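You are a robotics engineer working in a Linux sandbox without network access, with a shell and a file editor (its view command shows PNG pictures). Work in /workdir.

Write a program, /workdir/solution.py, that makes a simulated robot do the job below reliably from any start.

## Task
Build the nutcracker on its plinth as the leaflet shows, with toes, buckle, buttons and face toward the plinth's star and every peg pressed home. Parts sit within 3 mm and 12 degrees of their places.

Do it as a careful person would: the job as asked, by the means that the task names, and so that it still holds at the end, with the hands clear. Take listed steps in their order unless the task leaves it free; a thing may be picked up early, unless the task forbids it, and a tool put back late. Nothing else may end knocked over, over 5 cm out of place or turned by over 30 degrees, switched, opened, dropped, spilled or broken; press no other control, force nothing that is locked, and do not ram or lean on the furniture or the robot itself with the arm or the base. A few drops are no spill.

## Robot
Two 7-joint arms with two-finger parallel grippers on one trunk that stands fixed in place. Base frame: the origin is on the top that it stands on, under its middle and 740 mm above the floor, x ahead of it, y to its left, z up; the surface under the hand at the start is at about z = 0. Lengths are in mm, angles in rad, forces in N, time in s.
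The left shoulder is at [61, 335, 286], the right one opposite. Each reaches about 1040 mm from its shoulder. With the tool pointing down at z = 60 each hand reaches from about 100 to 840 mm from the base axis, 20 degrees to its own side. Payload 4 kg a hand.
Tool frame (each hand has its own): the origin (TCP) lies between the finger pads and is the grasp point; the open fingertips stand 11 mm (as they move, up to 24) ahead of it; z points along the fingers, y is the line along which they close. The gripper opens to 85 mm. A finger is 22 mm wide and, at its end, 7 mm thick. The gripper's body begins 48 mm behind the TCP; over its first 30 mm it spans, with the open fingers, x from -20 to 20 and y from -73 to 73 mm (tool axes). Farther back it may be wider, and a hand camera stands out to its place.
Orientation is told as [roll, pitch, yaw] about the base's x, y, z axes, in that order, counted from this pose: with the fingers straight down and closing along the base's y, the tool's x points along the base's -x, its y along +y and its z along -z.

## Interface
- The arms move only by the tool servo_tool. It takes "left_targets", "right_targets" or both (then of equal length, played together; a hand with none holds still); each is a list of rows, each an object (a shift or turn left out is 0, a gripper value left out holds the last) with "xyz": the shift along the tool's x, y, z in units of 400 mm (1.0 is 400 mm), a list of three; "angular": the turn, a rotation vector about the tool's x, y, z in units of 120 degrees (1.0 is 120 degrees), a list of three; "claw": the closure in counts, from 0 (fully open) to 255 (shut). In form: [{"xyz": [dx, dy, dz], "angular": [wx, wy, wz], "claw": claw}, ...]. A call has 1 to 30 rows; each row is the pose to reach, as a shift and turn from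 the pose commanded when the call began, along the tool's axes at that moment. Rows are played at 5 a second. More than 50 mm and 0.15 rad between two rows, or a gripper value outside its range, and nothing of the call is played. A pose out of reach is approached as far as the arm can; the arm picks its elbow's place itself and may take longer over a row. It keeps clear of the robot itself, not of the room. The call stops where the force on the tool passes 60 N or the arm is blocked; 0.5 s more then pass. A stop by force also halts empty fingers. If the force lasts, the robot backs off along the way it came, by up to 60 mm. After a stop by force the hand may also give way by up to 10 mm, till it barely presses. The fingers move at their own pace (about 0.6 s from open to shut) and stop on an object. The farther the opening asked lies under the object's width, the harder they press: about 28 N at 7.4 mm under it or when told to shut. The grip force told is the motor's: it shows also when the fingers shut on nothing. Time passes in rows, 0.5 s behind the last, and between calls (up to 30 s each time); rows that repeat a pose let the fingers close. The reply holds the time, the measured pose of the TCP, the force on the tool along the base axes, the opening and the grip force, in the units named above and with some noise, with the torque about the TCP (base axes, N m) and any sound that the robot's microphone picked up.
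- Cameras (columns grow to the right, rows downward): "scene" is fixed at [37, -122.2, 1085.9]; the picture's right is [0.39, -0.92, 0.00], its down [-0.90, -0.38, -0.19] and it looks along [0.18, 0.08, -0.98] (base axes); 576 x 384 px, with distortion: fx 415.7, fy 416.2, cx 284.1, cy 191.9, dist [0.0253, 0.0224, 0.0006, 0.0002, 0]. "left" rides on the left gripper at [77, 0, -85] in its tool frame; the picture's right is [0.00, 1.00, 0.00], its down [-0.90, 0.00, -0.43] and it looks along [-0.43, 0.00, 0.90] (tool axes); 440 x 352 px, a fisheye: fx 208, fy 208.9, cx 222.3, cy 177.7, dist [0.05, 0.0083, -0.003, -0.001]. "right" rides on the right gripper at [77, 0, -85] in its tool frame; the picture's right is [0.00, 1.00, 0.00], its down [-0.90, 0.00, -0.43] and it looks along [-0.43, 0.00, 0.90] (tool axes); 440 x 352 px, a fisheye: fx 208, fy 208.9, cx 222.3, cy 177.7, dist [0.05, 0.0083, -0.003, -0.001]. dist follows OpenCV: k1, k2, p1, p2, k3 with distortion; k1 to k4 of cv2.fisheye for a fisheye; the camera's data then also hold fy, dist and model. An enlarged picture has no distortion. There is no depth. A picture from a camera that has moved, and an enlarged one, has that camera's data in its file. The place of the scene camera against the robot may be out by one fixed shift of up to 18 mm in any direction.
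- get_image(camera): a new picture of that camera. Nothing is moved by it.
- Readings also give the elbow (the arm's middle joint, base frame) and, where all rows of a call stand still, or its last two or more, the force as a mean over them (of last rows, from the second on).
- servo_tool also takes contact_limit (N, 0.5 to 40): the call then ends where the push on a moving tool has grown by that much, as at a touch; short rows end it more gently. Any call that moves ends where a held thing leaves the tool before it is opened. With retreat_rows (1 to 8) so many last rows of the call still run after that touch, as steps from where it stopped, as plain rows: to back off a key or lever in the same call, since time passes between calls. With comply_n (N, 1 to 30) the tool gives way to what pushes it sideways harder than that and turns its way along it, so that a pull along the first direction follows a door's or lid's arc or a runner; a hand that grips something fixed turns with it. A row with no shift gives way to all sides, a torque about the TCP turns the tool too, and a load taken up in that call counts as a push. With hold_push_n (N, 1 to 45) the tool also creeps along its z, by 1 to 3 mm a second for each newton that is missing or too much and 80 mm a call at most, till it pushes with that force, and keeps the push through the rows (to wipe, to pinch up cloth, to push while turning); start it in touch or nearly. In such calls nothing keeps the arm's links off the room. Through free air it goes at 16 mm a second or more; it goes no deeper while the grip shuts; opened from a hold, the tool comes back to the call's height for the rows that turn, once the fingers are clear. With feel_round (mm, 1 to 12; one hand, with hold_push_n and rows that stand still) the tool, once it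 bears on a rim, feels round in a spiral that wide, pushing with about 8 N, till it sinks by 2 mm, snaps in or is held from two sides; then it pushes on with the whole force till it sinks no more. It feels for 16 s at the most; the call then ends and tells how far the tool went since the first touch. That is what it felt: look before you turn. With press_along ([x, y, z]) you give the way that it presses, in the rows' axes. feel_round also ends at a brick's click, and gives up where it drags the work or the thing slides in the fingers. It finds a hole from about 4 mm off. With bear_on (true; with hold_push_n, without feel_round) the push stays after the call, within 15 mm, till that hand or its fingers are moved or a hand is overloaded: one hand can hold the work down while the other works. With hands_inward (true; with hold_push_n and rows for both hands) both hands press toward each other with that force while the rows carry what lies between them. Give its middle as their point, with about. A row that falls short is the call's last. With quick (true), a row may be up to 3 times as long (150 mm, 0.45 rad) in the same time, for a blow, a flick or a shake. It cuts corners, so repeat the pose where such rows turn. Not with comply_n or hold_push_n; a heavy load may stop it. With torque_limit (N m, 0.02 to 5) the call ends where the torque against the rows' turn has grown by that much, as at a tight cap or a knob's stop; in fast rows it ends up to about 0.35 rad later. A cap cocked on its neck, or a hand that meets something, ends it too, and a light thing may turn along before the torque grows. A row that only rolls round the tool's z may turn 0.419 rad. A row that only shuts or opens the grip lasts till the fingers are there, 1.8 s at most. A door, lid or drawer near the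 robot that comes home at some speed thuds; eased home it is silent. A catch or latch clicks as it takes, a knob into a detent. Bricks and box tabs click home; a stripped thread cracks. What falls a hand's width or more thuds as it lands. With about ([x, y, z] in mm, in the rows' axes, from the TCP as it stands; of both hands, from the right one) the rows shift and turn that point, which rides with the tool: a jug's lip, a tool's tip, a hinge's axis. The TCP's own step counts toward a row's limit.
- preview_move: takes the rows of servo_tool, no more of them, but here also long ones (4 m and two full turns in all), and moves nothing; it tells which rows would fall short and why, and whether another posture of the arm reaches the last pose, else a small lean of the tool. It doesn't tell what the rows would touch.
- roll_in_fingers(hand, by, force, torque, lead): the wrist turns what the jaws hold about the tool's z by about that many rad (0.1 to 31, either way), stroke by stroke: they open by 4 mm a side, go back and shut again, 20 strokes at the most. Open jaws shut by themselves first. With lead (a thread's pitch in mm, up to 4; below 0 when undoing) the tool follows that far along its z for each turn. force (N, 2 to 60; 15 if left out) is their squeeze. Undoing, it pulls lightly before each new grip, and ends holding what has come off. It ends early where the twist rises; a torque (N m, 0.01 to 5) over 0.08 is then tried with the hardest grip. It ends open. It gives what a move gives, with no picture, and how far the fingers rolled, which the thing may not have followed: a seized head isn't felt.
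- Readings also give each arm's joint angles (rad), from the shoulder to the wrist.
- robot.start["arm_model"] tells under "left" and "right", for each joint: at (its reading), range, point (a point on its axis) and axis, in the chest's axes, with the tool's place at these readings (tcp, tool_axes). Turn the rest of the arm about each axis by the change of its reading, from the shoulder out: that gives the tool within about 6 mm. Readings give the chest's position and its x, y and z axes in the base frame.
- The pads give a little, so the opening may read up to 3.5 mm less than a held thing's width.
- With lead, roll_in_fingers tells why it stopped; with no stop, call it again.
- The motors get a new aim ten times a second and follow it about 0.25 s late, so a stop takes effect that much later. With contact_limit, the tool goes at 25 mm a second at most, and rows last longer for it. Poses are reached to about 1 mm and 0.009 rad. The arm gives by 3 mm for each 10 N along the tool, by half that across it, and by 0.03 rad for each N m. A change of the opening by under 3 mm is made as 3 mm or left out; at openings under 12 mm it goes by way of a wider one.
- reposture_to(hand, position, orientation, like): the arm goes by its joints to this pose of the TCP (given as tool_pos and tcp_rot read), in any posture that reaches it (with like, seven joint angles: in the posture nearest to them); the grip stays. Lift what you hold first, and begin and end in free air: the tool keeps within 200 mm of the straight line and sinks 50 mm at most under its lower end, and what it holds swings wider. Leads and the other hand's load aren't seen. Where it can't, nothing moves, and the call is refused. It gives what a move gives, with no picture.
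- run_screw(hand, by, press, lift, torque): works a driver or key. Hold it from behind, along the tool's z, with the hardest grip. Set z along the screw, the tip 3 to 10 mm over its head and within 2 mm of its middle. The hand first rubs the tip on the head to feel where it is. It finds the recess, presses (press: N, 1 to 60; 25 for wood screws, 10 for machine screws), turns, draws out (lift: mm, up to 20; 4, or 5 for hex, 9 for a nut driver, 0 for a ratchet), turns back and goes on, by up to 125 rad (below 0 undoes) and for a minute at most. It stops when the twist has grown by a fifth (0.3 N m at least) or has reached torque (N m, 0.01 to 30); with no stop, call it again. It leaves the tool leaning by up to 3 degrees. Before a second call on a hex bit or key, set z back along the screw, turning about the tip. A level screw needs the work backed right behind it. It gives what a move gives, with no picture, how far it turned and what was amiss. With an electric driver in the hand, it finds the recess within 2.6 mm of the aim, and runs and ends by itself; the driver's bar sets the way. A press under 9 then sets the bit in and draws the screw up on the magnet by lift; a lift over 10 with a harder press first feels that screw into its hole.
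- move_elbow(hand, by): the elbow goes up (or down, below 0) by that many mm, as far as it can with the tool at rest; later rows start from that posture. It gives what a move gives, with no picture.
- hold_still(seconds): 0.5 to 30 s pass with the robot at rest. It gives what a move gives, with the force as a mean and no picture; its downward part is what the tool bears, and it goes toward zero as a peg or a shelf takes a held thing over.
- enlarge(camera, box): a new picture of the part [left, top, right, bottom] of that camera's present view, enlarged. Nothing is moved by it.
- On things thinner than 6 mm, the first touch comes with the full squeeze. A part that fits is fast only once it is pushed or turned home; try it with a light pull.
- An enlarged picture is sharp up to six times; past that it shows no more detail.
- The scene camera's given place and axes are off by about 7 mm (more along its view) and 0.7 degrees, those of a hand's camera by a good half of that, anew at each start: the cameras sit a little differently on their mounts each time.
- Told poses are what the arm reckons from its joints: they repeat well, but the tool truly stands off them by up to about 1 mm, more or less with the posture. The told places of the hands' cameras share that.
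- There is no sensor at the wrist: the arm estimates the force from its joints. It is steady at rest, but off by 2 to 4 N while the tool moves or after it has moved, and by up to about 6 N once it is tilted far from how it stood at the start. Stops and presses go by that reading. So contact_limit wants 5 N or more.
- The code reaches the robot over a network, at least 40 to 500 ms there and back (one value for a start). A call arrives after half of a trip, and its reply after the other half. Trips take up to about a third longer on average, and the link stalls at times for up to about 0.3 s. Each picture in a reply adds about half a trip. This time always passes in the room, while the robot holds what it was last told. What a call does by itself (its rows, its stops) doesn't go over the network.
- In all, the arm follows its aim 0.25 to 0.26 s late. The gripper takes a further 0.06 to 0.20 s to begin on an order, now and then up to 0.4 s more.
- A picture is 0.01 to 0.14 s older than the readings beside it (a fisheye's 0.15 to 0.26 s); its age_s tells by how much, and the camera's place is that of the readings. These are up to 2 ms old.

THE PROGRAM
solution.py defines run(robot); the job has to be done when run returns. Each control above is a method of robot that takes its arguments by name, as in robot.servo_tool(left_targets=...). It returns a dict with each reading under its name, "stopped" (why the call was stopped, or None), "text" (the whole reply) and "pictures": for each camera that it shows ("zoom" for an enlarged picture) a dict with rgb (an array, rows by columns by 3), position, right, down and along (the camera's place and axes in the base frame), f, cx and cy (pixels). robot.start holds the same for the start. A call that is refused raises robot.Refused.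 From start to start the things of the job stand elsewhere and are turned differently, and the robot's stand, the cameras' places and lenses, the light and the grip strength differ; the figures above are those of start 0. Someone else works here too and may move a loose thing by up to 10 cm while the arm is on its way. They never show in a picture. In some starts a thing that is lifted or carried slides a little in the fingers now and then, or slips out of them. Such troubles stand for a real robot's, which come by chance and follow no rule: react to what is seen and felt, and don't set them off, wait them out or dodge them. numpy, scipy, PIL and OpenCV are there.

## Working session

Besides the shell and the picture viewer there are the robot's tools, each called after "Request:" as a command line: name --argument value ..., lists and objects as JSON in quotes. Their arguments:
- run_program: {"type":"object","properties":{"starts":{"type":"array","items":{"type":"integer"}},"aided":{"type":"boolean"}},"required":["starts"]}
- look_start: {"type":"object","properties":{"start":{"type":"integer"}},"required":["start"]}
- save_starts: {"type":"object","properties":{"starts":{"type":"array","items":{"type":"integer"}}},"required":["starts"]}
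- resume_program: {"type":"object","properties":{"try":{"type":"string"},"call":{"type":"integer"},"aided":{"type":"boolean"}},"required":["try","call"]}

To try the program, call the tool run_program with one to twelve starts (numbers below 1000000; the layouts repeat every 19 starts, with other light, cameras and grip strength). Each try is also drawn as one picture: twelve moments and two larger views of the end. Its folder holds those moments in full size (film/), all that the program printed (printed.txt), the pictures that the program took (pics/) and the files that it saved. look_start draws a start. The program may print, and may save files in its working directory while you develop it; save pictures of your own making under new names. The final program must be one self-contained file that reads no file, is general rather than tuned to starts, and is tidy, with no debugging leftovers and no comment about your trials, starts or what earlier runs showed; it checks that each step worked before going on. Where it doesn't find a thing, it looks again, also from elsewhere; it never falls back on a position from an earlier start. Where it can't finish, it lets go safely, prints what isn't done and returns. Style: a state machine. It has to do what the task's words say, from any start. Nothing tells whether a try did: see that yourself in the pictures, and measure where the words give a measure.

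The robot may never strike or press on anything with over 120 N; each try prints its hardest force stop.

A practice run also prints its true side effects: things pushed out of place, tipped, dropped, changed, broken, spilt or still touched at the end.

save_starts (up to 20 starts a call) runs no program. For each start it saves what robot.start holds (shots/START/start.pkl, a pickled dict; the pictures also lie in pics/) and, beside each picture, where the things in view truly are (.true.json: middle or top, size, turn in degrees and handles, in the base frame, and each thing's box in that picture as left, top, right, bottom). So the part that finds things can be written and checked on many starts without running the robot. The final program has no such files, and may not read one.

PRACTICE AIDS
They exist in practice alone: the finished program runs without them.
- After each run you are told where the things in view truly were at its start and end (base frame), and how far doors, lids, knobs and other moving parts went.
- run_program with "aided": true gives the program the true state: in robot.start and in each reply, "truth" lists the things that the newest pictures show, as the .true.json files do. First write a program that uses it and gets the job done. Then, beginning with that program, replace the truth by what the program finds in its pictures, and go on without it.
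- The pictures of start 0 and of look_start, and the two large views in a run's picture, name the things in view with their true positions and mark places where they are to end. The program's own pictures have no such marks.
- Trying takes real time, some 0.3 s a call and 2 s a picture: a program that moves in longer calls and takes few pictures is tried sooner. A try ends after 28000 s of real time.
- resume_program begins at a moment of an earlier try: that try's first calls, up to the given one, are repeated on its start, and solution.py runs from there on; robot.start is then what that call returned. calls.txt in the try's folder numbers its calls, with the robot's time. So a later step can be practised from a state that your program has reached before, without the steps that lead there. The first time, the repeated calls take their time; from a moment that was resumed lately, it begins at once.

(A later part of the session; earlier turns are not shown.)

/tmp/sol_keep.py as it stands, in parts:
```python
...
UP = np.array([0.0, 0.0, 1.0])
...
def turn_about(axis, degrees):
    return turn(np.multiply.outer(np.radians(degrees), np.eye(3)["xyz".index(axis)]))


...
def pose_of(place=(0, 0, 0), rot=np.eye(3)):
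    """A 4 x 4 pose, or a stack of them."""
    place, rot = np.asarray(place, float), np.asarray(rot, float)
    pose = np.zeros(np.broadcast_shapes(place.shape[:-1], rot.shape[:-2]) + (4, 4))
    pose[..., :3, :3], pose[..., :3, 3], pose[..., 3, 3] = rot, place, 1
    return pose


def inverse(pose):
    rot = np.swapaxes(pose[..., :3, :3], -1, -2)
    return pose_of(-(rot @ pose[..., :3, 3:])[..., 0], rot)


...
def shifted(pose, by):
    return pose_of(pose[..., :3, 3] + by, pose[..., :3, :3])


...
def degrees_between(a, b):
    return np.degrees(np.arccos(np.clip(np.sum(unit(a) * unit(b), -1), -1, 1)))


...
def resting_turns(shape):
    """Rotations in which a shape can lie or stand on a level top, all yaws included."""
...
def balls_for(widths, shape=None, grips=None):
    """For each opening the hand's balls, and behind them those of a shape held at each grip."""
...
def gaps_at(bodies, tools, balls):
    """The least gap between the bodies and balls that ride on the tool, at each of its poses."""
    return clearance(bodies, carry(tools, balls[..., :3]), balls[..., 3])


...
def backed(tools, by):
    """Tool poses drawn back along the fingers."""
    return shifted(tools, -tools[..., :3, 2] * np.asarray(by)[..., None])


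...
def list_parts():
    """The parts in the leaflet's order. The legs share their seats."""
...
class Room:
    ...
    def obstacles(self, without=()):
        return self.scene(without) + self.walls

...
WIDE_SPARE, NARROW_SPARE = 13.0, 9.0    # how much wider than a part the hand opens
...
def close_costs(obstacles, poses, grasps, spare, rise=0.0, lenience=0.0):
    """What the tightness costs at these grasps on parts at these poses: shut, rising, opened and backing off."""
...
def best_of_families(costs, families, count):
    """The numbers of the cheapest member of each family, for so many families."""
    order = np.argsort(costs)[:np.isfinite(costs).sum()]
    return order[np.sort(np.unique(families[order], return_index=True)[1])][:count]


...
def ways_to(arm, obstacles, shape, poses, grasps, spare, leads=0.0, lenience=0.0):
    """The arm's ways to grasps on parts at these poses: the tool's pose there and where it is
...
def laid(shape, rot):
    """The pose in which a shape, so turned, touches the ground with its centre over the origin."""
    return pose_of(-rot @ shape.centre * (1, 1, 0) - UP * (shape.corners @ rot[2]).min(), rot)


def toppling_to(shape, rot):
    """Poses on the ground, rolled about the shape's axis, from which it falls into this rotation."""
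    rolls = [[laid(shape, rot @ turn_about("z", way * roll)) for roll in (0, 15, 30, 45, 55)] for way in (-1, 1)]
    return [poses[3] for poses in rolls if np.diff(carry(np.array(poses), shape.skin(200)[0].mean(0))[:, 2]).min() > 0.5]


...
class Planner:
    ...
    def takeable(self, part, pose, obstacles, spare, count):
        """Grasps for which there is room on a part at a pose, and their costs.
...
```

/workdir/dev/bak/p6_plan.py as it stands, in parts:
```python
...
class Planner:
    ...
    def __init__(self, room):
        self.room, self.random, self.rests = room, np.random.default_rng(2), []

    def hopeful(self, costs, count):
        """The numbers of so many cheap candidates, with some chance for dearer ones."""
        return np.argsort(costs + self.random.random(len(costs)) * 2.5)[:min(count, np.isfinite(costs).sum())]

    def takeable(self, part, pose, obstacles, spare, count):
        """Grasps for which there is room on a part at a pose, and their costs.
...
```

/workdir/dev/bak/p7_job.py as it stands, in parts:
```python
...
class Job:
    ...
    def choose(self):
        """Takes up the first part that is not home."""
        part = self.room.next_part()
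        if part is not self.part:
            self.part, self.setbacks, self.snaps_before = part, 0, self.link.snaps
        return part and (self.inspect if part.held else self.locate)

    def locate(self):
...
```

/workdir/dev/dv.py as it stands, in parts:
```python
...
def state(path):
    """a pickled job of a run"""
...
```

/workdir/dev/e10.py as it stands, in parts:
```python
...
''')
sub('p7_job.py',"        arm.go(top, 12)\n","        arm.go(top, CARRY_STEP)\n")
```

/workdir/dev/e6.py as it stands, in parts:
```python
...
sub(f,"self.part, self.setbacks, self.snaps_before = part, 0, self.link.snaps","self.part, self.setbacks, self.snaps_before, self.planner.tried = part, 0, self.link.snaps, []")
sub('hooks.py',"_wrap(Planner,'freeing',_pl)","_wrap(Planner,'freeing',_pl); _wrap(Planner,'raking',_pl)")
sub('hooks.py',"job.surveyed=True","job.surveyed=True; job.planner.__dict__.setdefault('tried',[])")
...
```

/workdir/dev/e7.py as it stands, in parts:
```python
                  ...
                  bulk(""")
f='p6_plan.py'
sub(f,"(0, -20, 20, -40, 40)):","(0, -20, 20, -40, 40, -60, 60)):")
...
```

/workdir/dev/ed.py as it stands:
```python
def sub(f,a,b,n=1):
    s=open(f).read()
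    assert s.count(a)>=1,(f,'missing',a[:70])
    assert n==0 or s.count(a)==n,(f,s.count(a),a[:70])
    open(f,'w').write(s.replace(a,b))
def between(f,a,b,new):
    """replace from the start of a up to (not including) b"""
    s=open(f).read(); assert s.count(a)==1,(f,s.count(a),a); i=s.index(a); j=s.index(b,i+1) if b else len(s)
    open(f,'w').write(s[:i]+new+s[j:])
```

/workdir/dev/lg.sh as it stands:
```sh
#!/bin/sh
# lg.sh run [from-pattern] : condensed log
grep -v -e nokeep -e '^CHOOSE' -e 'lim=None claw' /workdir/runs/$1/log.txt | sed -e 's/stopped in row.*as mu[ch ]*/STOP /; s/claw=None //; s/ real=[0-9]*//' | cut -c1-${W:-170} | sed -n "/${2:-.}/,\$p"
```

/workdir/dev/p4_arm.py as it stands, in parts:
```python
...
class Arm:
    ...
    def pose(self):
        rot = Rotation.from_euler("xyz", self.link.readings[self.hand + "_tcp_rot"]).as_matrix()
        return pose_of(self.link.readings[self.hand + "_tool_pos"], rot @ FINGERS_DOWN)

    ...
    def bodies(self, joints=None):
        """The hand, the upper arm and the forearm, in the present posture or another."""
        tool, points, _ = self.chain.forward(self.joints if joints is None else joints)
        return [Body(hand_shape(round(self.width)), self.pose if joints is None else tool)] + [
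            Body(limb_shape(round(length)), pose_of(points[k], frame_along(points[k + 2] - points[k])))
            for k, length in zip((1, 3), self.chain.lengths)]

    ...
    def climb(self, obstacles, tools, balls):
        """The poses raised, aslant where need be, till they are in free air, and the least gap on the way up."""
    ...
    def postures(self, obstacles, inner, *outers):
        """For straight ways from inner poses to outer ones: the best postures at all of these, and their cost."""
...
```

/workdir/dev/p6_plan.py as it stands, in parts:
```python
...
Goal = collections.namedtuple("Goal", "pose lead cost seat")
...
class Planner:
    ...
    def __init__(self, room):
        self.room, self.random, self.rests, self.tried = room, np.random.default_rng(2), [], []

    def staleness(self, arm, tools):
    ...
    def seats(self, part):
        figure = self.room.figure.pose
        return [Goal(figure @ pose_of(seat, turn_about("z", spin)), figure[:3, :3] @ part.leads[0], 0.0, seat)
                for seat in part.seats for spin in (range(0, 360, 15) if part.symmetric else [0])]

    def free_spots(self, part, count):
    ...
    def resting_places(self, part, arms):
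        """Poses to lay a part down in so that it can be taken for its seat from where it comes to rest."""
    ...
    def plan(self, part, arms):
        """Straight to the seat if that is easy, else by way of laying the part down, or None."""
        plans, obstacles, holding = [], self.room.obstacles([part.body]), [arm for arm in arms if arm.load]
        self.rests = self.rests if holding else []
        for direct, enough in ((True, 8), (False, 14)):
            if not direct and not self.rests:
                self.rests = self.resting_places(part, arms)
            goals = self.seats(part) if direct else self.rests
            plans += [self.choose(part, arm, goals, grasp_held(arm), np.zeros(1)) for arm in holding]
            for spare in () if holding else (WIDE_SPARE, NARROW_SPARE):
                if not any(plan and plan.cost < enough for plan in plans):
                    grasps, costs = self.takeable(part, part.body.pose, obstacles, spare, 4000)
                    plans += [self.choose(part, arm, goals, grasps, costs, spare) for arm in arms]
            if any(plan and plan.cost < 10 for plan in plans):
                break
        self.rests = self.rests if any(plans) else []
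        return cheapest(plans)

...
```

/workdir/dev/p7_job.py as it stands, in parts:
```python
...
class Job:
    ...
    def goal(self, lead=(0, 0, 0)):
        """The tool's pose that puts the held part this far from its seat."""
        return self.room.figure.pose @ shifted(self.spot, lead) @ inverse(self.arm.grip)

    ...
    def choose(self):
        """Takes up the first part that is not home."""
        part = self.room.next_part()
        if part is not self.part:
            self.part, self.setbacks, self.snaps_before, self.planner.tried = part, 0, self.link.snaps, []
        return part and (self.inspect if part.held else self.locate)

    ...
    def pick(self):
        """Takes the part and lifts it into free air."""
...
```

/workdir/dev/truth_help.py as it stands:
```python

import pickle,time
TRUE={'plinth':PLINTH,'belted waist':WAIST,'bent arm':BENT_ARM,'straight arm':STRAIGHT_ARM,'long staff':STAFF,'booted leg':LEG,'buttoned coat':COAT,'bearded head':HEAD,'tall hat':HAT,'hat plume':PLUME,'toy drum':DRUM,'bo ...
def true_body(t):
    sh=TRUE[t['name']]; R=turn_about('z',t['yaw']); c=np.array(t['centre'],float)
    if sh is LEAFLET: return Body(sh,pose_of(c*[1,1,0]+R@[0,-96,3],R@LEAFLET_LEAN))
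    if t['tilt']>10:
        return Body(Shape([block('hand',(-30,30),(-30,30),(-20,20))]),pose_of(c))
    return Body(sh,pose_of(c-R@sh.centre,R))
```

View /workdir/runs/026_start59/film.png

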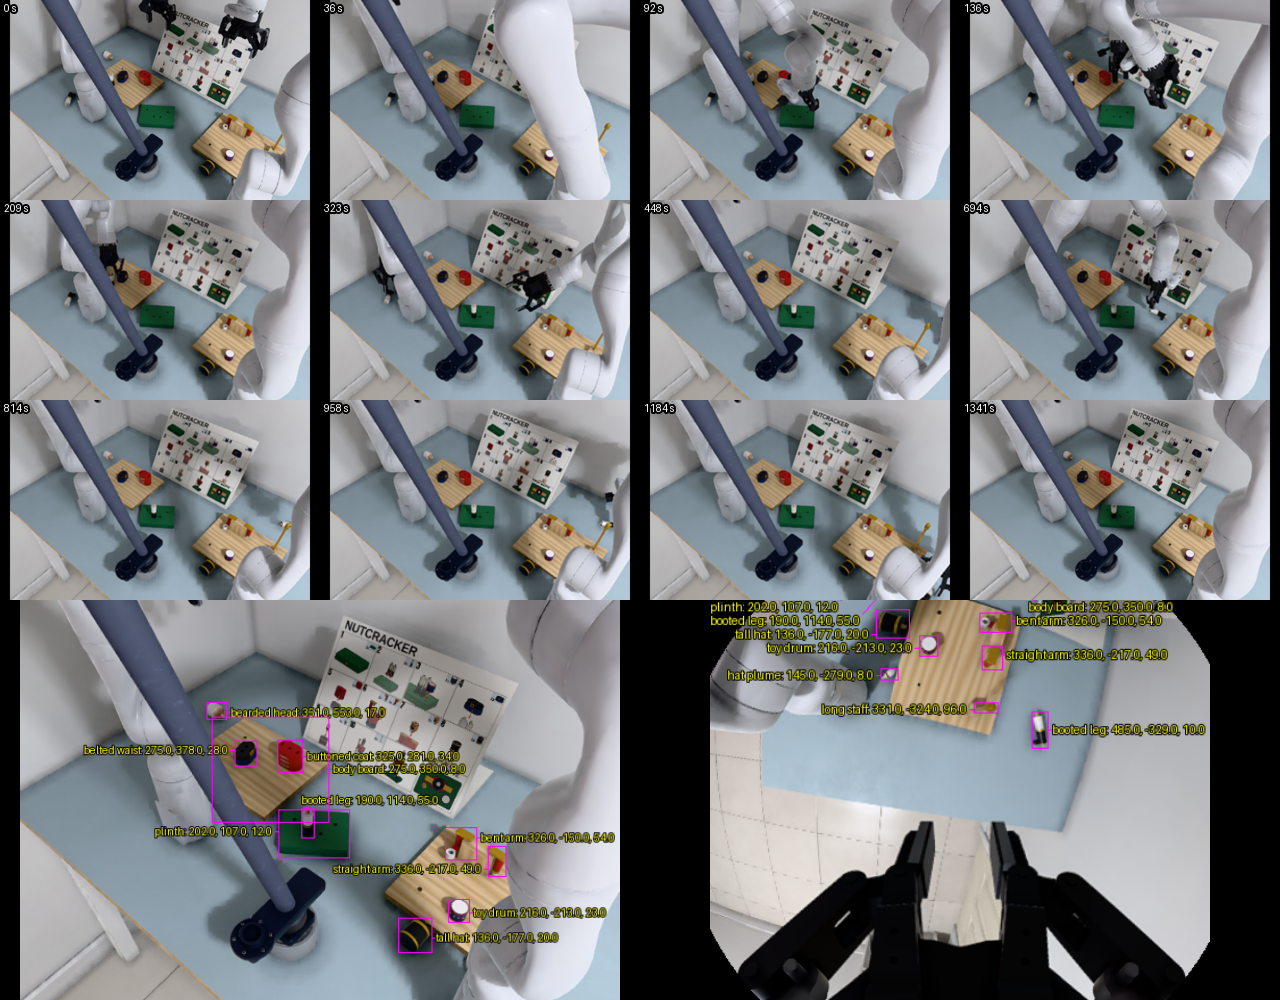

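```bash
cd /workdir/dev; cat dv.py t_free.py; ls ../runs/026_start59/*pick*; W=170 ./lg.sh 022_start40 | grep -A14 "LOCATE first leg" | head -30;  W=170 ./lg.sh 022_start40 | grep "plan" | head -12
```

```text
import pickle,time,os,glob,sys
_D=os.path.dirname(os.path.abspath(__file__))
for _f in sorted(glob.glob(_D+'/p[0-9]*.py'))+[_D+'/truth_help.py']: exec(compile(open(_f).read(),_f,'exec'))
from PIL import Image,ImageDraw
np.set_printoptions(precision=2,suppress=True,linewidth=170)
def overlay(view,bodies,scale=1,others=[]):
    im=cv2.resize(view.rgb,None,fx=scale,fy=scale,interpolation=cv2.INTER_CUBIC)
    for b in bodies:
        P=visible_edges(view,b,[o for o in bodies if o is not b]+others,1.0)[0]
        for u in (view.project(carry(b.pose,P))+.5)*scale-.5: cv2.circle(im,(int(u[0]*16),int(u[1]*16)),10,(0,255,255),-1,cv2.LINE_AA,4)
    return im
def sheet(ims,out='/workdir/v/a.png',cols=4,size=440,labels=None):
    rows=(len(ims)+cols-1)//cols; M=Image.new('RGB',(size*cols,size*rows))
    for k,a in enumerate(ims):
        im=Image.fromarray(a); s=size/max(im.size)
        if s!=1: im=im.resize((int(im.width*s),int(im.height*s)),Image.LANCZOS)
        ImageDraw.Draw(im).text((3,3),str(labels[k] if labels else k),fill=(255,0,255)); M.paste(im,((k%cols)*size,(k//cols)*size))
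    M.save(out)
class FakeLink:
    def __init__(s,start): s.robot=type('R',(),dict(start=start))(); s.readings=dict(start)
def load(n):
    """data of exp3 -> (views with .tag/.tool, truth)"""
    D=pickle.load(open(glob.glob(f'{_D}/../runs/01[0-9]_start{n}/shots2.pkl')[-1],'rb'))
    link=FakeLink(pickle.load(open(f'{_D}/../shots/{n%19}/start.pkl','rb'))); A={h:Arm(link,h) for h in HANDS}; V=[]
    for s in D['shots']:
        link.readings.update(s['read']); v=View(s,s['tool']@CAMERA_MOUNT,A['left'].bodies()+A['right'].bodies()); v.tag,v.tool,v.hand=s['tag'],s['tool'],s['hand']; V.append(v)
    return V,D['truth']
def arms_of(n):
    link=FakeLink(pickle.load(open(f'{_D}/../shots/{n%19}/start.pkl','rb'))); A=[Arm(link,h) for h in HANDS]; A[0].other,A[1].other=A[1],A[0]; return A
def err(body,T):
    ts=[t for t in T if TRUE[t['name']] is body.shape]; t=min(ts,key=lambda t:np.linalg.norm(body.centre-t['centre']))
    R=body.pose[:3,:3]; yaw=np.degrees(np.arctan2(R[1,0],R[0,0]))
    return f"d={body.centre-t['centre']} tilt {np.degrees(np.arccos(R[2,2])):.0f}/{t['tilt']} yaw {yaw:.0f}/{t['yaw']:.0f}"
def _body(b):
    if isinstance(b[0],str): return Body(globals()[b[0]],b[1])
    return Body(Shape([Solid(c,PAINTS[p]) for c,p in b[1]],b[0]),b[2])
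def dump(run,n):
    d=pickle.load(open(f'/workdir/runs/{run}/d{n:03d}.pkl','rb'))
    d['scene']=[_body(b) for b in d['scene']]; d['figure']=_body(d['figure']); V=[]
    part=[p for p in list_parts() if p.name==d['part']][0]; d['part']=part
    for v in d['views']:
        V.append(View(v,v['pose'],[_body(b) for b in v['hiders']]).develop(d['scene']+[d['figure'],Body(part.shape,d['pose'])],d['cast']))
    d['views']=V; return d
def _new(c): return c.__new__(c)
def state(path):
    """a pickled job of a run"""
    class U(pickle.Unpickler):
        def persistent_load(s,i): return None if i in('robot','none') else globals()[i]
    job=U(open(glob.glob('/workdir/runs/'+path)[0],'rb')).load()
    job.planner.__dict__.setdefault('tried',[])
    for v in job.views:
        if v: v.smooth=cv2.GaussianBlur(v.rgb.astype(np.float32),(0,0),0.8); v.develop(job.room.scene(),job.room.usual_cast)
    return job
def truth(n):
    import json; d=json.load(open(f'/workdir/shots/{n%19}/pics/000_scene.true.json')); return d if isinstance(d,list) else d['things']
from dv import *
ALL='017_start6:806 017_start7:697 017_start8:81 017_start8:923 019_start11:84 019_start12:79 019_start12:661 019_start14:709 019_start15:598 019_start17:576 020_start24:85 020_start27:284 020_start27:743 020_start30:85 020_start31:82 020_start36:577 020_start36:597 020_start36:615 020_start37:962'.split()
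for f in sys.argv[1:] or ALL:
    run,n=f.split(':'); job=state(f'{run}/state{n}_pick.pkl'); part=job.part; P=job.planner; t=time.time(); out=[]
    for p in (P.plan(part,job.arms),P.freeing(part,job.arms),P.raking(part,job.arms)):
        out.append(p and f"{p.arm.hand[0]}{'R' if p.grasp['family']<0 else 'P'} c={p.cost:.1f} g={p.grasp['cost']:.1f} w={p.grasp['width']:.0f} z={p.grasp['tool'][2,3]:.0f} lean {degrees_between(p.pick.inner[:3,2],-UP):.0f}")
    print(f,part.name,' | '.join(map(str,out)),round(time.time()-t),flush=True)
../runs/026_start59/state152_pick.pkl
../runs/026_start59/state187_pick.pkl
../runs/026_start59/state220_pick.pkl
../runs/026_start59/state248_pick.pkl
../runs/026_start59/state276_pick.pkl
../runs/026_start59/state304_pick.pkl
../runs/026_start59/state337_pick.pkl
../runs/026_start59/state366_pick.pkl
../runs/026_start59/state416_pick.pkl
../runs/026_start59/state450_pick.pkl
../runs/026_start59/state488_pick.pkl
../runs/026_start59/state517_pick.pkl
../runs/026_start59/state549_pick.pkl
../runs/026_start59/state575_pick.pkl
../runs/026_start59/state91_pick.pkl
LOCATE first leg #83 t=148
   pin o004 2102.0 [209.3 385.5  46.2] tilt 0 first 0.77/2.1 best[3] 0.79/2.1
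PICK first leg #90 t=172
   plan l c=2.2 g=0.5 w=22+13.0 as=0 at=[-2.4  2.4 47.9] lean 30/30 (13, 12, 24)
   follow o005 first 0.78/2.5 moved [1. 2.]
INSPECT first leg #99 t=195
   follow o006 first 0.75/0.9 moved [0.2 0.7]
CARRY first leg #101 t=196
   plan l c=0.6 g=0.0 w=23+None as=0 at=[-2.  2. 48.] lean -1/30 (13, 12, 24)
ALIGN first leg #105 t=209
   gauge o007 off [-0.1 -0.2 82.4] 0.3 fig [ 0.2 -0.1 -0.1] first 0.78/1.3 moved [0.6 0.2]
   gauge o008 off [-0.1 -0.3 22.4] 0.5 fig [-0.1  0.2  0.1] first 0.81/1.7 moved [0.2 0.2]
INSERT first leg #114 t=217
    #116 l lim=7 w=21.6 F=[ 0.3  0.3 -5.7] off=[-0.2 -0.1  6.1] STOP 
    push #116 6.1/-3 6.1/0 6.1/3 5.2/7 5.1/8 4.5/10 4.0/13 3.9/13 1.2/10snap 0.0/12 -0.1/15 -0.1/18 side [-0.1 -0. ] F [-2.2 -2.4 17.8]
   plan l c=2.2 g=0.5 w=22+13.0 as=0 at=[-2.4  2.4 47.9] lean 30/30 (13, 12, 24)
   plan l c=0.6 g=0.0 w=23+None as=0 at=[-2.  2. 48.] lean -1/30 (13, 12, 24)
   plan None
   plan l c=8.3 g=3.2 w=33+9.0 as=0 at=[21.4 -3.4  1.8] lean 31/31 [ 59.6 490.3  10.7]
   plan None
   plan None
   plan l c=15.6 g=9.9 w=71+9.0 as=0 at=[-10.2  -9.   24. ] lean 60/60 [ 11.5 447.2  10.5]
   plan None
   plan l c=16.9 g=10.8 w=31+9.0 as=0 at=[-19.9 -16.4  -5.9] lean 40/40 [ 11.2 447.2  10.2]
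   plan r c=7.2 g=3.0 w=22+13.0 as=0 at=[-21.    2.9  36.5] lean 29/60 (-13, 12, 24)
   plan r c=2.6 g=0.0 w=23+None as=0 at=[-20.2   3.9  36.7] lean -1/60 (-13, 12, 24)
   plan r c=4.1 g=1.4 w=30+13.0 as=0 at=[-6.8  3.9 31.6] lean 30/30 (44, -22, 24)
```

```bash
cd /workdir/dev; cat > t.py <<'E'
from dv import *
job=state('026_start59/state304_pick.pkl'); part=job.part; P=job.planner; arms=job.arms; room=job.room
obst=room.obstacles([part.body])
print(part.seats, room.figure.pose[:3,3], part.body.pose[:3,:3])
for spare in (13.,9.):
    g,c=P.takeable(part,part.body.pose,obst,spare,4000)
    for a in arms:
        p=P.choose(part,a,P.seats(part),g,c,spare)
        print(spare,a.hand,len(g),p and (p.cost,p.grasp['tool'][:3,3],p.place.cost,p.pick.cost,degrees_between(p.place.inner[:3,2],-UP)))
seats=P.seats(part)
turns = [rot for rot in [part.body.pose[:3, :3], *np.split(resting_turns(part.shape), 18)[0]] if abs(rot[2, 2]) < 0.45]
for rot in turns:
    lying = laid(part.shape, rot)
    grasps, costs = P.takeable(part, shifted(lying, (300, 0, 0)), [room.table], WIDE_SPARE, 600)
    onward = np.array([costs + close_costs(obst, seat.pose, grasps, NARROW_SPARE, seat.lead[2]) for seat in seats]).ravel()
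    k, g = np.divmod(best_of_families(onward, np.tile(grasps["family"], len(seats)), 12), max(len(grasps), 1))
    print('up',rot[2],len(grasps),len(g),len(toppling_to(part.shape,rot)))
    if not len(g): continue
    seated = np.array([seat.pose for seat in seats])[k] @ grasps["tool"][g]
    for a in arms:
        w=ways_to(a,obst+a.other.bodies(a.other.parked[1]),part.shape,np.array([seat.pose for seat in seats])[k],grasps[g],NARROW_SPARE,seats[0].lead)
        print(a.hand,'onward',onward[k*len(grasps)+g],'post',a.postures(obst,seated)[1],'way',w.cost,sep='\n   ')
    print(grasps['tool'][g][:,:3,3].round(0).tolist(), degrees_between(seated[:,:3,2],-UP))
E
python3 t.py
```

```text
[(-13, 12, 24)] [202.53 107.2   -0.17] [[-0.15  0.98 -0.11]
 [-0.03  0.1   0.99]
 [ 0.99  0.15  0.02]]
13.0 left 435 None
13.0 right 435 None
9.0 left 1403 None
9.0 right 1403 None
up [0.99 0.15 0.02] 535 1 1
left
   onward
   [6.77]
   post
   [inf]
   way
   [inf]
right
   onward
   [6.77]
   post
   [0.51]
   way
   [inf]
[[13.0, 2.0, 77.0]] [30.]
up [0.98 0.18 0.  ] 529 1 1
left
   onward
   [7.22]
   post
   [inf]
   way
   [inf]
right
   onward
   [7.22]
   post
   [0.51]
   way
   [inf]
[[13.0, 2.0, 77.0]] [30.]
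up [-0.98  0.18  0.  ] 545 12 1
left
   onward
   [3.87 3.91 4.03 4.03 4.17 4.41 4.58 5.04 5.04 5.22 5.26 5.33]
   post
   [0.57 0.57 0.5  1.33 2.95 2.03 1.19 1.39 0.62 0.56  inf 0.58]
   way
   [0.57 0.6  1.78 2.55  inf  inf 1.36 2.49 1.78 0.56  inf 0.61]
right
   onward
   [3.87 3.91 4.03 4.03 4.17 4.41 4.58 5.04 5.04 5.22 5.26 5.33]
   post
   [0.88 1.14 1.14 1.18 0.78 0.8  1.16 0.67 0.6  0.46 0.44 0.61]
   way
   [1.38 1.63 1.82 1.89 1.88 1.83 1.65 1.15 1.08 0.96 1.17 1.1 ]
[[-15.0, 3.0, 44.0], [-18.0, 3.0, 39.0], [-19.0, 3.0, 35.0], [-19.0, 3.0, 35.0], [-20.0, 4.0, 52.0], [-20.0, 4.0, 61.0], [-18.0, 3.0, 39.0], [-22.0, -0.0, 54.0], [-22.0, -0.0, 54.0], [-18.0, -0.0, 55.0], [-22.0, 0.0, 53.0], [-20.0, -0.0, 58.0]] [29.97 44.97 59.97 59.97 74.97 74.97 44.97 59.99 59.99 29.99 74.99 44.99]
up [ 0.83 -0.56  0.03] 398 0 0
up [-0.83 -0.56  0.03] 409 5 0
left
   onward
   [3.99 4.03 4.67 5.35 5.35]
   post
   [0.52 0.58 0.82 0.7  0.5 ]
   way
   [0.52 0.58 0.84  inf  inf]
right
   onward
   [3.99 4.03 4.67 5.35 5.35]
   post
   [0.46 0.48 0.58 0.54 0.42]
   way
   [1.02 1.04 1.13  inf  inf]
[[-13.0, -9.0, 69.0], [-16.0, -11.0, 66.0], [-16.0, -11.0, 66.0], [-16.0, -10.0, 66.0], [-16.0, -10.0, 66.0]] [30.04 45.04 45.04 60.04 60.04]
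up [ 0.2  -0.98  0.03] 526 0 0
up [ 0.    0.98 -0.2 ] 582 0 0
```

```bash
cd /workdir/dev; cat > e11.py <<'E'
from ed import *
f='p6_plan.py'
sub(f,'''        self.room, self.random, self.rests, self.tried = room, np.random.default_rng(2), [], []
''','''        self.room, self.random, self.rests = room, np.random.default_rng(2), []
        self.tried, self.dead_ends = [], []

    def forget(self):
        """Forgets the grasps that were tried on a part, and the attitudes from which it had no easy way to its seat."""
        self.tried, self.dead_ends = [], []
''')
sub(f,'''        figure = self.room.figure.pose
        return [Goal(figure @ pose_of(seat, turn_about("z", spin)), figure[:3, :3] @ part.leads[0], 0.0, seat)
                for seat in part.seats for spin in (range(0, 360, 15) if part.symmetric else [0])]
''','''        """The goals on the figure. A leg leaves to its lying fellow the seat whose outer side that one shows."""
        figure = self.room.figure.pose
        shown = sum(other.body.pose[2, 0] for other in self.room.parts
                    if other is not part and other.seats is part.seats and other.body)
        return [Goal(figure @ pose_of(seat, turn_about("z", spin)), figure[:3, :3] @ part.leads[0],
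                     3.0 * (shown * seat[0] > 6), seat)
                for seat in part.seats for spin in (range(0, 360, 15) if part.symmetric else [0])]
''')
sub(f,'''            seated = np.array([seat.pose for seat in seats])[k] @ grasps["tool"][g]
            onward = onward[k * len(grasps) + g] + [arm.postures(obstacles, seated)[1] for arm in arms]
''','''            seated = np.array([seat.pose for seat in seats])[k]
            onward = onward[k * len(grasps) + g] + [
                ways_to(arm, obstacles + arm.other.bodies(arm.other.parked[1]), part.shape, seated, grasps[g],
                        NARROW_SPARE, seats[0].lead).cost for arm in arms]
            onward += 2 * sum(part.symmetric or up @ rot[2] > 0.9 for up in self.dead_ends[1:])
''')
sub(f,'''            if not direct and not self.rests:
                self.rests = self.resting_places(part, arms)
''','''            if not direct and not self.rests:
                self.dead_ends += [] if holding else [part.body.pose[2, :3]]
                self.rests = self.resting_places(part, arms)
''')
sub('p7_job.py','''            self.part, self.setbacks, self.snaps_before, self.planner.tried = part, 0, self.link.snaps, []
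''','''            self.part, self.setbacks, self.snaps_before = part, 0, self.link.snaps
            self.planner.forget()
''')
sub('dv.py',"job.planner.__dict__.setdefault('tried',[])","job.planner.__dict__.setdefault('tried',[]); job.planner.__dict__.setdefault('dead_ends',[])")
sub('hooks.py',"job.planner.__dict__.setdefault('tried',[])","job.planner.__dict__.setdefault('tried',[]); job.planner.__dict__.setdefault('dead_ends',[])")
E
python3 e11.py; cat > t.py <<'E'
from dv import *
for f in sys.argv[1:]:
    run,n=f.split(':'); job=state(f'{run}/state{n}_pick.pkl'); part=job.part; P=job.planner; P.tried=[]; t=time.time()
    p=P.plan(part,job.arms)
    print(f,part.name,part.body.pose[2,:3],p and (p.arm.hand,round(p.cost,1),round(p.goal.cost,1),p.goal.seat or (p.goal.pose[:3,3],p.goal.pose[2,:3]),p.grasp['tool'][:3,3],degrees_between(p.place.inner[:3,2],-UP).round()),round(time.time()-t))
E
python3 t.py 026_start59:91 026_start59:187 026_start59:220 026_start59:304 026_start59:416
```

```text
026_start59:91 first leg [0. 0. 1.] ('left', np.float64(2.3), np.float64(0.0), (-13, 12, 24), array([-2.41,  2.41, 47.9 ]), np.float64(30.0)) 5
026_start59:187 second leg [0.99 0.14 0.01] None 5
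026_start59:220 second leg [0.99 0.12 0.02] None 3
026_start59:304 second leg [0.99 0.15 0.02] None 3
026_start59:416 second leg [0.99 0.13 0.01] None 3
```

```bash
cd /workdir/dev; cat p1b_parts.py | sed -n 1,60p; cat > t.py <<'E'
from dv import *
job=state('026_start59/state304_pick.pkl'); part=job.part; P=job.planner; arms=job.arms; room=job.room
obst=room.obstacles([part.body]); seats=P.seats(part); seat=seats[0]
for spare in (13,9):
    grasps,costs=P.takeable(part,part.body.pose,obst,spare,4000)
    cc=close_costs(obst,seat.pose,grasps,NARROW_SPARE,seat.lead[2]); ok=np.isfinite(cc); g=grasps[ok]
    print(spare,ok.sum(),g['tool'][:,:3,3].round(0).tolist(),g['width'],cc[ok],costs[ok])
    for a in arms:
        around=obst+a.other.bodies(a.other.parked[1]); inner=seat.pose@g['tool']
        lo,lg=a.climb(around,shifted(inner,seat.lead),balls_for(g['width'],part.shape,inverse(g['tool'])))
        em,eg=a.climb(around,backed(inner,g['back']+10),balls_for(g['width']+9))
        print(a.hand,lg,eg,lo[:,:3,3][:2],a.postures(around,inner)[1],a.postures(obst,inner)[1],a.postures(around,inner,lo,em)[1])
        print([round(float(gaps_at([b],inner[:1],balls_for(g['width'][:1]))[0])) for b in around], inner[0][:3,2])
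E
python3 t.py; for r in ../runs/02[0-3]_start*; do grep -H -c "^LAY_DOWN second leg" $r/log.txt; done | grep -v ":0"
```

```text
def mirrored(solids):
    return [Solid(s.corners * [-1, 1, 1], PAINTS[s.paint]) for s in solids]


def plinth_solids():
    rays = [Solid([(r * np.sin(a + da), y, 12 + r * np.cos(a + da)) for y in (-50, -50.8)
                   for r, da in ((0, 0), (3.3, -np.pi / 5), (8, 0), (3.3, np.pi / 5))], "gold")
            for a in np.arange(5) * 2 * np.pi / 5]
    holes = [hole(24, at=at) for at in PLINTH_HOLES]
    return [loft("green", (0, 7), (24, 7), half=(63, 43), sides=16)] + holes + rays


def leg_solids():
    return [peg(0, -10), loft("black", (0, 10.4), (8, 10.4), (12.8, 9.4)), loft("black", (12.8, 9.4), (29, 10.8)),
            loft("gold", (29, 11.15), (33, 11.15)), loft("white", (33, 9.45), (62, 11)), peg(62, 72),
            block("black", (-7.9, 7.9), (-22, 0), (0, 10), 3.2)]


def waist_solids():
    return [loft("blue", (0, 21), (11, 21), half=(10, 0)), loft("blue", (11, 20), (15, 20), half=(10, 0)),
            loft("black", (15, 19), (26, 19), half=(10, 0)), block("gold", (-7, 7), (-20, -18), (15.7, 25.3)),
            block("black", (-4.5, 4.5), (-20.1, -18), (18, 23)),
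            hole(0, at=(-13, 0)), hole(0, at=(13, 0)), hole(26, at=(-9, 0)), hole(26, at=(9, 0))]


def coat_solids():
    half = [peg(0, -10, at=(9, 0)), block("hole", (20.4, 25.6), (-5.1, 5.1), (47.97, 48.03))]
    half += [stud("gold", (10, -20, z), (2.5, 1.5, 2.5)) for z in (10, 22, 34)]
    braids = [block("white", (-8, 8), (-20.5, -19), (z - 0.8, z + 0.8)) for z in (10, 22, 34)]
    return [loft("red", (0, 20), (48, 20), half=(11, 0)), hole(48)] + half + mirrored(half) + braids


def head_solids():
    hair = [(r * np.cos(a), r * np.sin(a), z) for z, r in ((10, 16.7), (12, 17.9), (39, 17.9), (39.9, 16.9))
            for a in np.radians(np.linspace(-16, 196, 21))]
    half = [stud("white", (7.2, -15, 31), (3, 2, 3.3)), stud("black", (7.2, -16.5, 31), (1.9, 1, 1.9)),
            Solid([(11, -16, 23.3), (8, -16, 19.8), (11, -13, 23.3), (8, -14, 19.8), (0, -18, 23), (0, -18, 20)],
                  "black")]
    return [peg(0, -10), loft("skin", (0, 10), (10, 10)), loft("skin", (10, 15), (11.7, 17), (40, 17)), hole(40, 4.2),
            Solid(hair, "white"), block("white", (-7, 7), (-18.5, -11), (2, 14), 1),
            block("red", (-7, 7), (-17.6, -14), (14.5, 19.6)), block("white", (-5.8, 5.8), (-17.9, -14), (15.2, 19)),
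            Solid([(-2, -16, 23), (2, -16, 23), (0, -20.5, 23), (0, -16.5, 31)], "skin")] + half + mirrored(half)


def hat_solids():
    return [peg(0, -10), loft("black", (0, 19.4), (3, 19.4)), loft("black", (3, 18), (42, 20)),
            loft("gold", (4, 18.9), (9, 18.9)), loft("gold", (37, 20.2), (41, 20.2)), hole(42, 3.3)]


def plume_solids():
    return [peg(0, -9, 3), loft("red", (3, 7.65), (7, 7.65), sides=20),
            loft("white", (0, 4.7), (3, 7.4), (10, 7.5), (16, 7.2), (22.5, 5.2), (27, 1.4), sides=20)]


def drum_solids():
    return [peg(0, -10), loft("red", (0.05, 15.25), (4, 15.25)), loft("blue", (0, 14.95), (26, 14.95)),
            loft("red", (22, 15.25), (25.95, 15.25)), loft("white", (25, 14.1), (26.2, 14.1))]


13 1 [[13.0, 2.0, 77.0]] [21.78] [1.78] [5.22]
left [12.] [13.72] [[191.01  99.42 197.9 ]] [inf] [inf] [inf]
[60, 60, 7, 60, 60, 60, 60, 2, 60, 60, 60, 60, 60, 60, 60, 60, 60, 60, 60, 60, 60, 60, 60] [ 0.34 -0.36 -0.87]
right [0.] [0.] [[191.01  99.42 482.9 ]] [0.51] [0.51] [inf]
[60, 60, 7, 60, 60, 60, 60, 2, 60, 60, 60, 60, 60, 60, 60, 60, 60, 60, 60, 60, 60, 10, 60] [ 0.34 -0.36 -0.87]
9 7 [[15.0, -2.0, 73.0], [13.0, -2.0, 69.0], [16.0, -1.0, 76.0], [14.0, -2.0, 71.0], [13.0, 2.0, 77.0], [13.0, -2.0, 75.0], [14.0, -2.0, 77.0]] [21.78 21.78 21.78 21.78 21.78 21.78 21.78] [1.73 1.68 1.58 1.68 1.78 0.8  0.62] [4.77 5.33 5.32 4.78 5.22 5.98 6.2 ]
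left [ 9.56  8.73 10.75  8.85 12.   12.06 13.09] [10.09 10.09 10.09 10.09 13.72 12.54 12.54] [[192.97 103.16 194.22]
 [194.69 101.34 189.89]] [inf inf inf inf inf inf inf] [inf inf inf inf inf inf inf] [inf inf inf inf inf inf inf]
[60, 60, 3, 60, 60, 60, 60, 2, 60, 60, 60, 60, 60, 60, 60, 60, 60, 60, 60, 60, 60, 60, 60] [ 0.34 -0.36 -0.87]
right [0. 0. 0. 0. 0. 0. 0.] [0. 0. 0. 0. 0. 0. 0.] [[192.97 103.16 479.22]
 [194.69 101.34 474.89]] [0.51 0.51 0.51 0.51 0.51 0.51 0.51] [0.51 0.51 0.51 0.51 0.51 0.51 0.51] [inf inf inf inf inf inf inf]
[60, 60, 3, 60, 60, 60, 60, 2, 60, 60, 60, 60, 60, 60, 60, 60, 60, 60, 60, 60, 60, 7, 60] [ 0.34 -0.36 -0.87]
../runs/022_start39/log.txt:1
../runs/023_start42/log.txt:1
../runs/023_start47/log.txt:2grep: ../runs/021_start37/log.txt: No such file or directory
```

```bash
cd /workdir/dev; cat t_drop.py; grep -n "def resting_turns" -A22 p2c_search.py; grep -n "HOLES\b.*=" p1b_parts.py p0_head.py p1_solid.py; grep -n "def hole" -A4 p1_solid.py; sed -n 60,121p p1b_parts.py | grep -n "BOARD\|def " 
```

```text
exec(open('dv.py').read())
# t_drop.py layout part-index count : dropped parts in random resting poses
def room_of(n,rng):
    A=arms_of(n); room=Room(A); T=truth(n); g=lambda s:[t for t in T if s in t['name']]
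    room.figure=true_body(g('plinth')[0]); room.boards=[true_body(g('body board')[0]),true_body(g('head board')[0])]; room.leaflet=true_body(g('leaflet')[0])
    room.set_table(np.array([(-50,room.leaflet.centre[0]+130),(room.boards[1].centre[1]-330,room.boards[0].centre[1]+360)]))
    used=[]
    for p in room.parts:
        t=[t for t in T if TRUE[t['name']] is p.shape and t not in used][0]; used.append(t); p.body=true_body(t)
        if t['tilt']>30:
            R=resting_turns(p.shape); H=resting_heights(p.shape); k=rng.choice(np.nonzero(np.abs(R[:,2,2])<0.3)[0] if p.shape is not LEG else np.nonzero((np.abs(R[:,2,2])<0.3)&(H<12))[0])
            Q=turn_about('z',t['yaw']+(90 if int(os.environ.get('FLIP',0)) else -90)-np.degrees(np.arctan2(R[k][1,2],R[k][0,2])))@R[k]
            p.body=Body(p.shape,poses_at(p.shape,np.array([[*t['centre'][:2],H[k]]]),Q[None])[0])
    for a in A:
        a.parked=a.vantage(room.obstacles(),[],a.mirror*(330,400,0),ways_up([180,150,210],[80,70])[0]*520,np.zeros(6)); a.floor=LOOSE_HEIGHT
    return A,room
def chain(P,p,A):
    out=[]
    for _ in range(4):
        pl=P.plan(p,A)
        if not pl or pl.cost>=16:
            fr=P.freeing(p,A)
            if fr or not pl: return out+[f'FREE{fr.cost:.0f}w{fr.grasp["width"]:.0f}' if fr else 'NONE'],None
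        out.append(f"{pl.arm.hand[0]}{pl.cost:.0f}({degrees_between(pl.pick.inner[:3,2],-UP):.0f}/{degrees_between(pl.place.inner[:3,2],-UP):.0f})")
        if pl.goal.seat: return out,pl
        q=pl.goal.pose; R=resting_turns(p.shape); d=degrees_between(R[:,2],q[2,:3])
        for r in np.split(R,18)[0]:
            for t in toppling_to(p.shape,r):
                if degrees_between(t[2,:3],q[2,:3])<0.5: q=q@inverse(t)@laid(p.shape,r); out[-1]+='T'; break
        p.body=Body(p.shape,q)
    return out+['LOOP'],None
def drop(room,p,rng,k):
    R=resting_turns(p.shape); H=resting_heights(p.shape); n=len(R)//18
    for _ in range(200):
        j=k%n+n*rng.integers(18); c=p.body.centre+(room.figure.centre-p.body.centre)*rng.random()+rng.normal(0,40,3); c[2]=room.top_under(c[None])[0]+H[j]
        pose=poses_at(p.shape,c[None],R[j:j+1])[0]
        if clearance(room.obstacles([p.body]),carry(pose,p.shape.skin(200)[0])[None],0)[0]>-0.5 and clearance(room.obstacles([p.body,room.table,*room.boards]),carry(pose,p.shape.skin(200)[0])[None],0)[0]>12: return Body(p.shape,pose),-R[j][2]
if __name__=='__main__':
  if sys.argv[1]=='all':
    for n in map(int,sys.argv[2:]):
        A,room=room_of(n,np.random.default_rng(n)); P=Planner(room); o=[]; t=time.time()
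        for p in room.parts:
            out,pl=chain(P,p,A); o.append('>'.join(out)); room.fix(p,pl.goal.seat if pl else p.seats[0])
        print(n,' '.join(o),f'{time.time()-t:.0f}s',flush=True)
  else:
    i=int(sys.argv[1])
    for k in map(int,sys.argv[2].split(',')):
      o=[]
      for n in map(int,sys.argv[3].split(',')):
        rng=np.random.default_rng(n*100+k); A,room=room_of(n,rng); P=Planner(room)
        for p in room.parts[:i]: room.fix(p,p.seats[0])
        p=room.parts[i]; p.body,down=drop(room,p,rng,k); o.append('>'.join(chain(P,p,A)[0]))
      print(p.name,down.round(1),' | '.join(o),flush=True)
92:def resting_turns(shape):
93-    """Rotations in which a shape can lie or stand on a level top, all yaws included."""
94-    hull = ConvexHull(shape.corners)
95-    middle = shape.skin(200)[0].mean(0)
96-    downs = hull.equations[:, :3]
97-    heights = -(downs @ middle + hull.equations[:, 3])
98-    feet = middle + downs * heights[:, None]
99-    spans = np.linalg.norm(np.ptp(shape.corners[hull.simplices], axis=1), axis=1)
100-    steady = ((feet @ downs.T + hull.equations[:, 3]).max(1) < 0.05) & (spans > 0.45 * heights)
101-    chosen = []
102-    for down in downs[steady][np.argsort(heights[steady])]:
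103-        if all(degrees_between(down, other) > 35 for other in chosen):
104-            chosen.append(down)
105-    lying = np.swapaxes(frame_along(-np.array(chosen)), 1, 2)
106-    return (turn_about("z", np.arange(0, 360, 20))[:, None] @ lying).reshape(-1, 3, 3)
107-
108-
109-@functools.lru_cache(None)
110-def resting_heights(shape):
111-    """How high a shape's centre is in each of those rotations."""
112-    return -((shape.corners - shape.centre) @ resting_turns(shape)[:, 2].T).min(0)
113-
114-
p1b_parts.py:95:PLINTH_HOLES = ((-13, 12), (13, 12), (44, -22), (-41, -15))
p1b_parts.py:96:BODY_HOLES = ((-35, -60), (-95, -60), (-80, 50), (61, 50), (79, 50))
p1b_parts.py:97:HEAD_HOLES = ((-90, -60), (-10, -60), (70, -60))
60:def hole(z, radius=4.1, at=(0, 0)):
61-    return loft("hole", (z - 0.03, radius), (z + 0.03, radius), at=at, sides=20)
62-
63-
64-def bulk(xs, ys, zs, rounding=0.0):
2:def shoulder_solids():
8:def straight_arm_solids():
15:def bent_arm_solids():
21:def staff_solids():
26:def board_shape(holes, rack=()):
32:def arm_bulks(side):
39:BODY_BOARD = board_shape(BODY_HOLES)
40:HEAD_BOARD = board_shape(HEAD_HOLES, (((-76, -14), (48, 72), (15, 73)), ((83, 107), (48, 72), (15, 45))))
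```

```bash
cd /workdir/dev; python3 - <<'E'
exec(open('dv.py').read())
for p in list_parts(): print(p.name,len(resting_turns(p.shape))//18, np.split(resting_turns(p.shape),18)[0][:,2].round(1).tolist())
E
export OMP_NUM_THREADS=1; (timeout 560 python3 t_drop.py 1 0,1,2,3,4,5 2,5,9,13,16 > /tmp/a1.txt 2>&1 &  timeout 560 sh -c "python3 t_drop.py 5 0,1,2,3 2,5,9,13; python3 t_drop.py 6 0,1,2,3 2,5,9,13" > /tmp/a2.txt 2>&1; wait); cat /tmp/a1.txt /tmp/a2.txt
```

```text
first leg 7 [[1.0, 0.2, 0.0], [-1.0, 0.2, 0.0], [0.8, -0.6, 0.0], [-0.8, -0.6, 0.0], [0.2, -1.0, 0.0], [0.0, 1.0, -0.2], [0.0, 0.5, 0.9]]
second leg 7 [[1.0, 0.2, 0.0], [-1.0, 0.2, 0.0], [0.8, -0.6, 0.0], [-0.8, -0.6, 0.0], [0.2, -1.0, 0.0], [0.0, 1.0, -0.2], [0.0, 0.5, 0.9]]
drum 15 [[0.0, 0.0, -1.0], [0.0, 1.0, 0.0], [-0.7, 0.7, 0.0], [0.7, 0.7, 0.0], [-1.0, 0.0, 0.0], [1.0, 0.0, 0.0], [-0.7, -0.7, 0.0], [0.7, -0.7, 0.0], [0.0, -1.0, 0.0], [0.0, 0.6, 0.8], [-0.5, 0.4, 0.8], [0.5, 0.4, 0.8], [-0.6, -0.2, 0.8], [0.6, -0.2, 0.8], [0.0, -0.6, 0.8]]
waist 6 [[0.0, 0.0, 1.0], [0.0, 0.0, -1.0], [0.0, 1.0, -0.1], [0.0, -1.0, -0.1], [1.0, 0.2, -0.1], [-1.0, 0.2, -0.1]]
coat 9 [[0.0, -1.0, 0.0], [0.0, 1.0, 0.0], [0.0, 0.0, -1.0], [0.0, -0.5, 0.9], [0.0, 0.5, 0.9], [-1.0, 0.2, 0.0], [1.0, 0.2, 0.0], [-0.5, 0.0, 0.9], [0.5, 0.0, 0.9]]
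straight arm 5 [[0.0, 1.0, 0.0], [0.0, -1.0, 0.0], [-1.0, 0.0, 0.0], [0.9, 0.0, 0.3], [0.0, 0.0, -1.0]]
bent arm 9 [[1.0, -0.1, 0.1], [-0.9, -0.1, 0.4], [0.0, -1.0, 0.0], [0.0, 0.8, -0.6], [0.6, -0.8, 0.1], [-0.6, -0.8, 0.3], [-0.6, 0.8, -0.3], [-0.0, -0.0, 1.0], [0.0, 0.0, -1.0]]
head 15 [[-0.9, 0.5, 0.0], [0.9, 0.5, 0.0], [-1.0, -0.2, 0.0], [1.0, -0.2, 0.0], [-0.6, -0.8, 0.0], [0.6, -0.8, 0.0], [-0.3, 0.9, -0.0], [0.3, 0.9, -0.0], [-0.8, 0.2, 0.6], [0.8, 0.2, 0.6], [-0.7, -0.4, 0.6], [0.7, -0.4, 0.6], [-0.2, -0.8, 0.6], [0.0, 0.0, -1.0], [0.0, 0.6, 0.8]]
hat 13 [[-0.8, 0.6, 0.0], [-1.0, -0.2, 0.0], [-0.2, 1.0, 0.0], [-0.6, -0.8, 0.0], [0.6, 0.8, 0.0], [0.2, -1.0, 0.0], [1.0, 0.2, 0.0], [0.8, -0.6, 0.0], [-0.0, 0.0, -1.0], [-0.4, 0.3, 0.9], [0.2, 0.5, 0.9], [-0.4, -0.4, 0.9], [0.3, -0.4, 0.9]]
plume 10 [[0.3, 0.9, -0.0], [0.8, 0.6, -0.0], [-0.3, 0.9, -0.0], [1.0, 0.0, -0.0], [-0.8, 0.6, -0.0], [0.8, -0.6, -0.0], [-1.0, 0.0, -0.0], [0.3, -0.9, -0.0], [-0.8, -0.6, -0.0], [-0.3, -0.9, -0.0]]
staff 8 [[-0.7, -0.7, 0.0], [0.0, -1.0, 0.0], [-1.0, 0.0, 0.0], [0.7, -0.7, 0.0], [-0.7, 0.7, 0.0], [1.0, 0.0, 0.0], [0.0, 1.0, 0.0], [0.7, 0.7, 0.0]]
second leg [-1.  -0.2 -0. ] FREE7w33 | l6(15/75) | l11(15/15)>l6(60/30) | l6(30/60) | l7(48/45)
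second leg [ 1.  -0.2 -0. ] FREE7w33 | l11(60/30) | l9(61/30) | l11(60/30) | FREE4w32
second leg [-0.8  0.6 -0. ] FREE9w21 | l8(44/45) | l7(59/30) | r13(24/75) | r14(14/14)>r6(59/30)
second leg [ 0.8  0.6 -0. ] FREE5w22 | FREE5w22 | FREE4w22 | FREE5w22 | FREE4w22
second leg [-0.2  1.  -0. ] FREE7w22 | FREE7w22 | l15(20/58)>r6(14/75) | FREE5w21 | FREE4w22
second leg [-0.  -1.   0.2] FREE4w21 | l13(20/21)T>l6(15/75) | l12(23/15)T>l5(30/60) | l13(11/35)T>l6(30/60) | l13(20/21)T>r8(45/45)
straight arm [-0. -1. -0.] FREE6w34 | FREE6w34 | FREE6w15 | FREE10w14
straight arm [-0.  1. -0.] FREE6w34 | FREE4w34 | FREE6w34 | FREE8w34
straight arm [ 1. -0. -0.] FREE4w18 | l9(28/60) | FREE5w10 | r12(28/60)
straight arm [-0.9 -0.  -0.3] r7(56/15) | l6(11/60) | r7(21/60) | r9(43/30)
bent arm [-1.   0.1 -0.1] FREE3w18 | l7(27/60) | FREE3w18 | FREE4w18
bent arm [ 0.9  0.1 -0.4] r5(10/75) | l5(22/45) | r8(37/30) | r6(37/30)
bent arm [-0.  1. -0.] r8(46/45) | r7(46/45) | l14(3/90) | r9(57/30)
bent arm [-0.  -0.8  0.6] l13(37/54)T>l5(37/30) | l14(41/38)T>l4(22/45) | l14(37/54)T>l5(51/15) | r14(37/54)T>r6(37/30)
```

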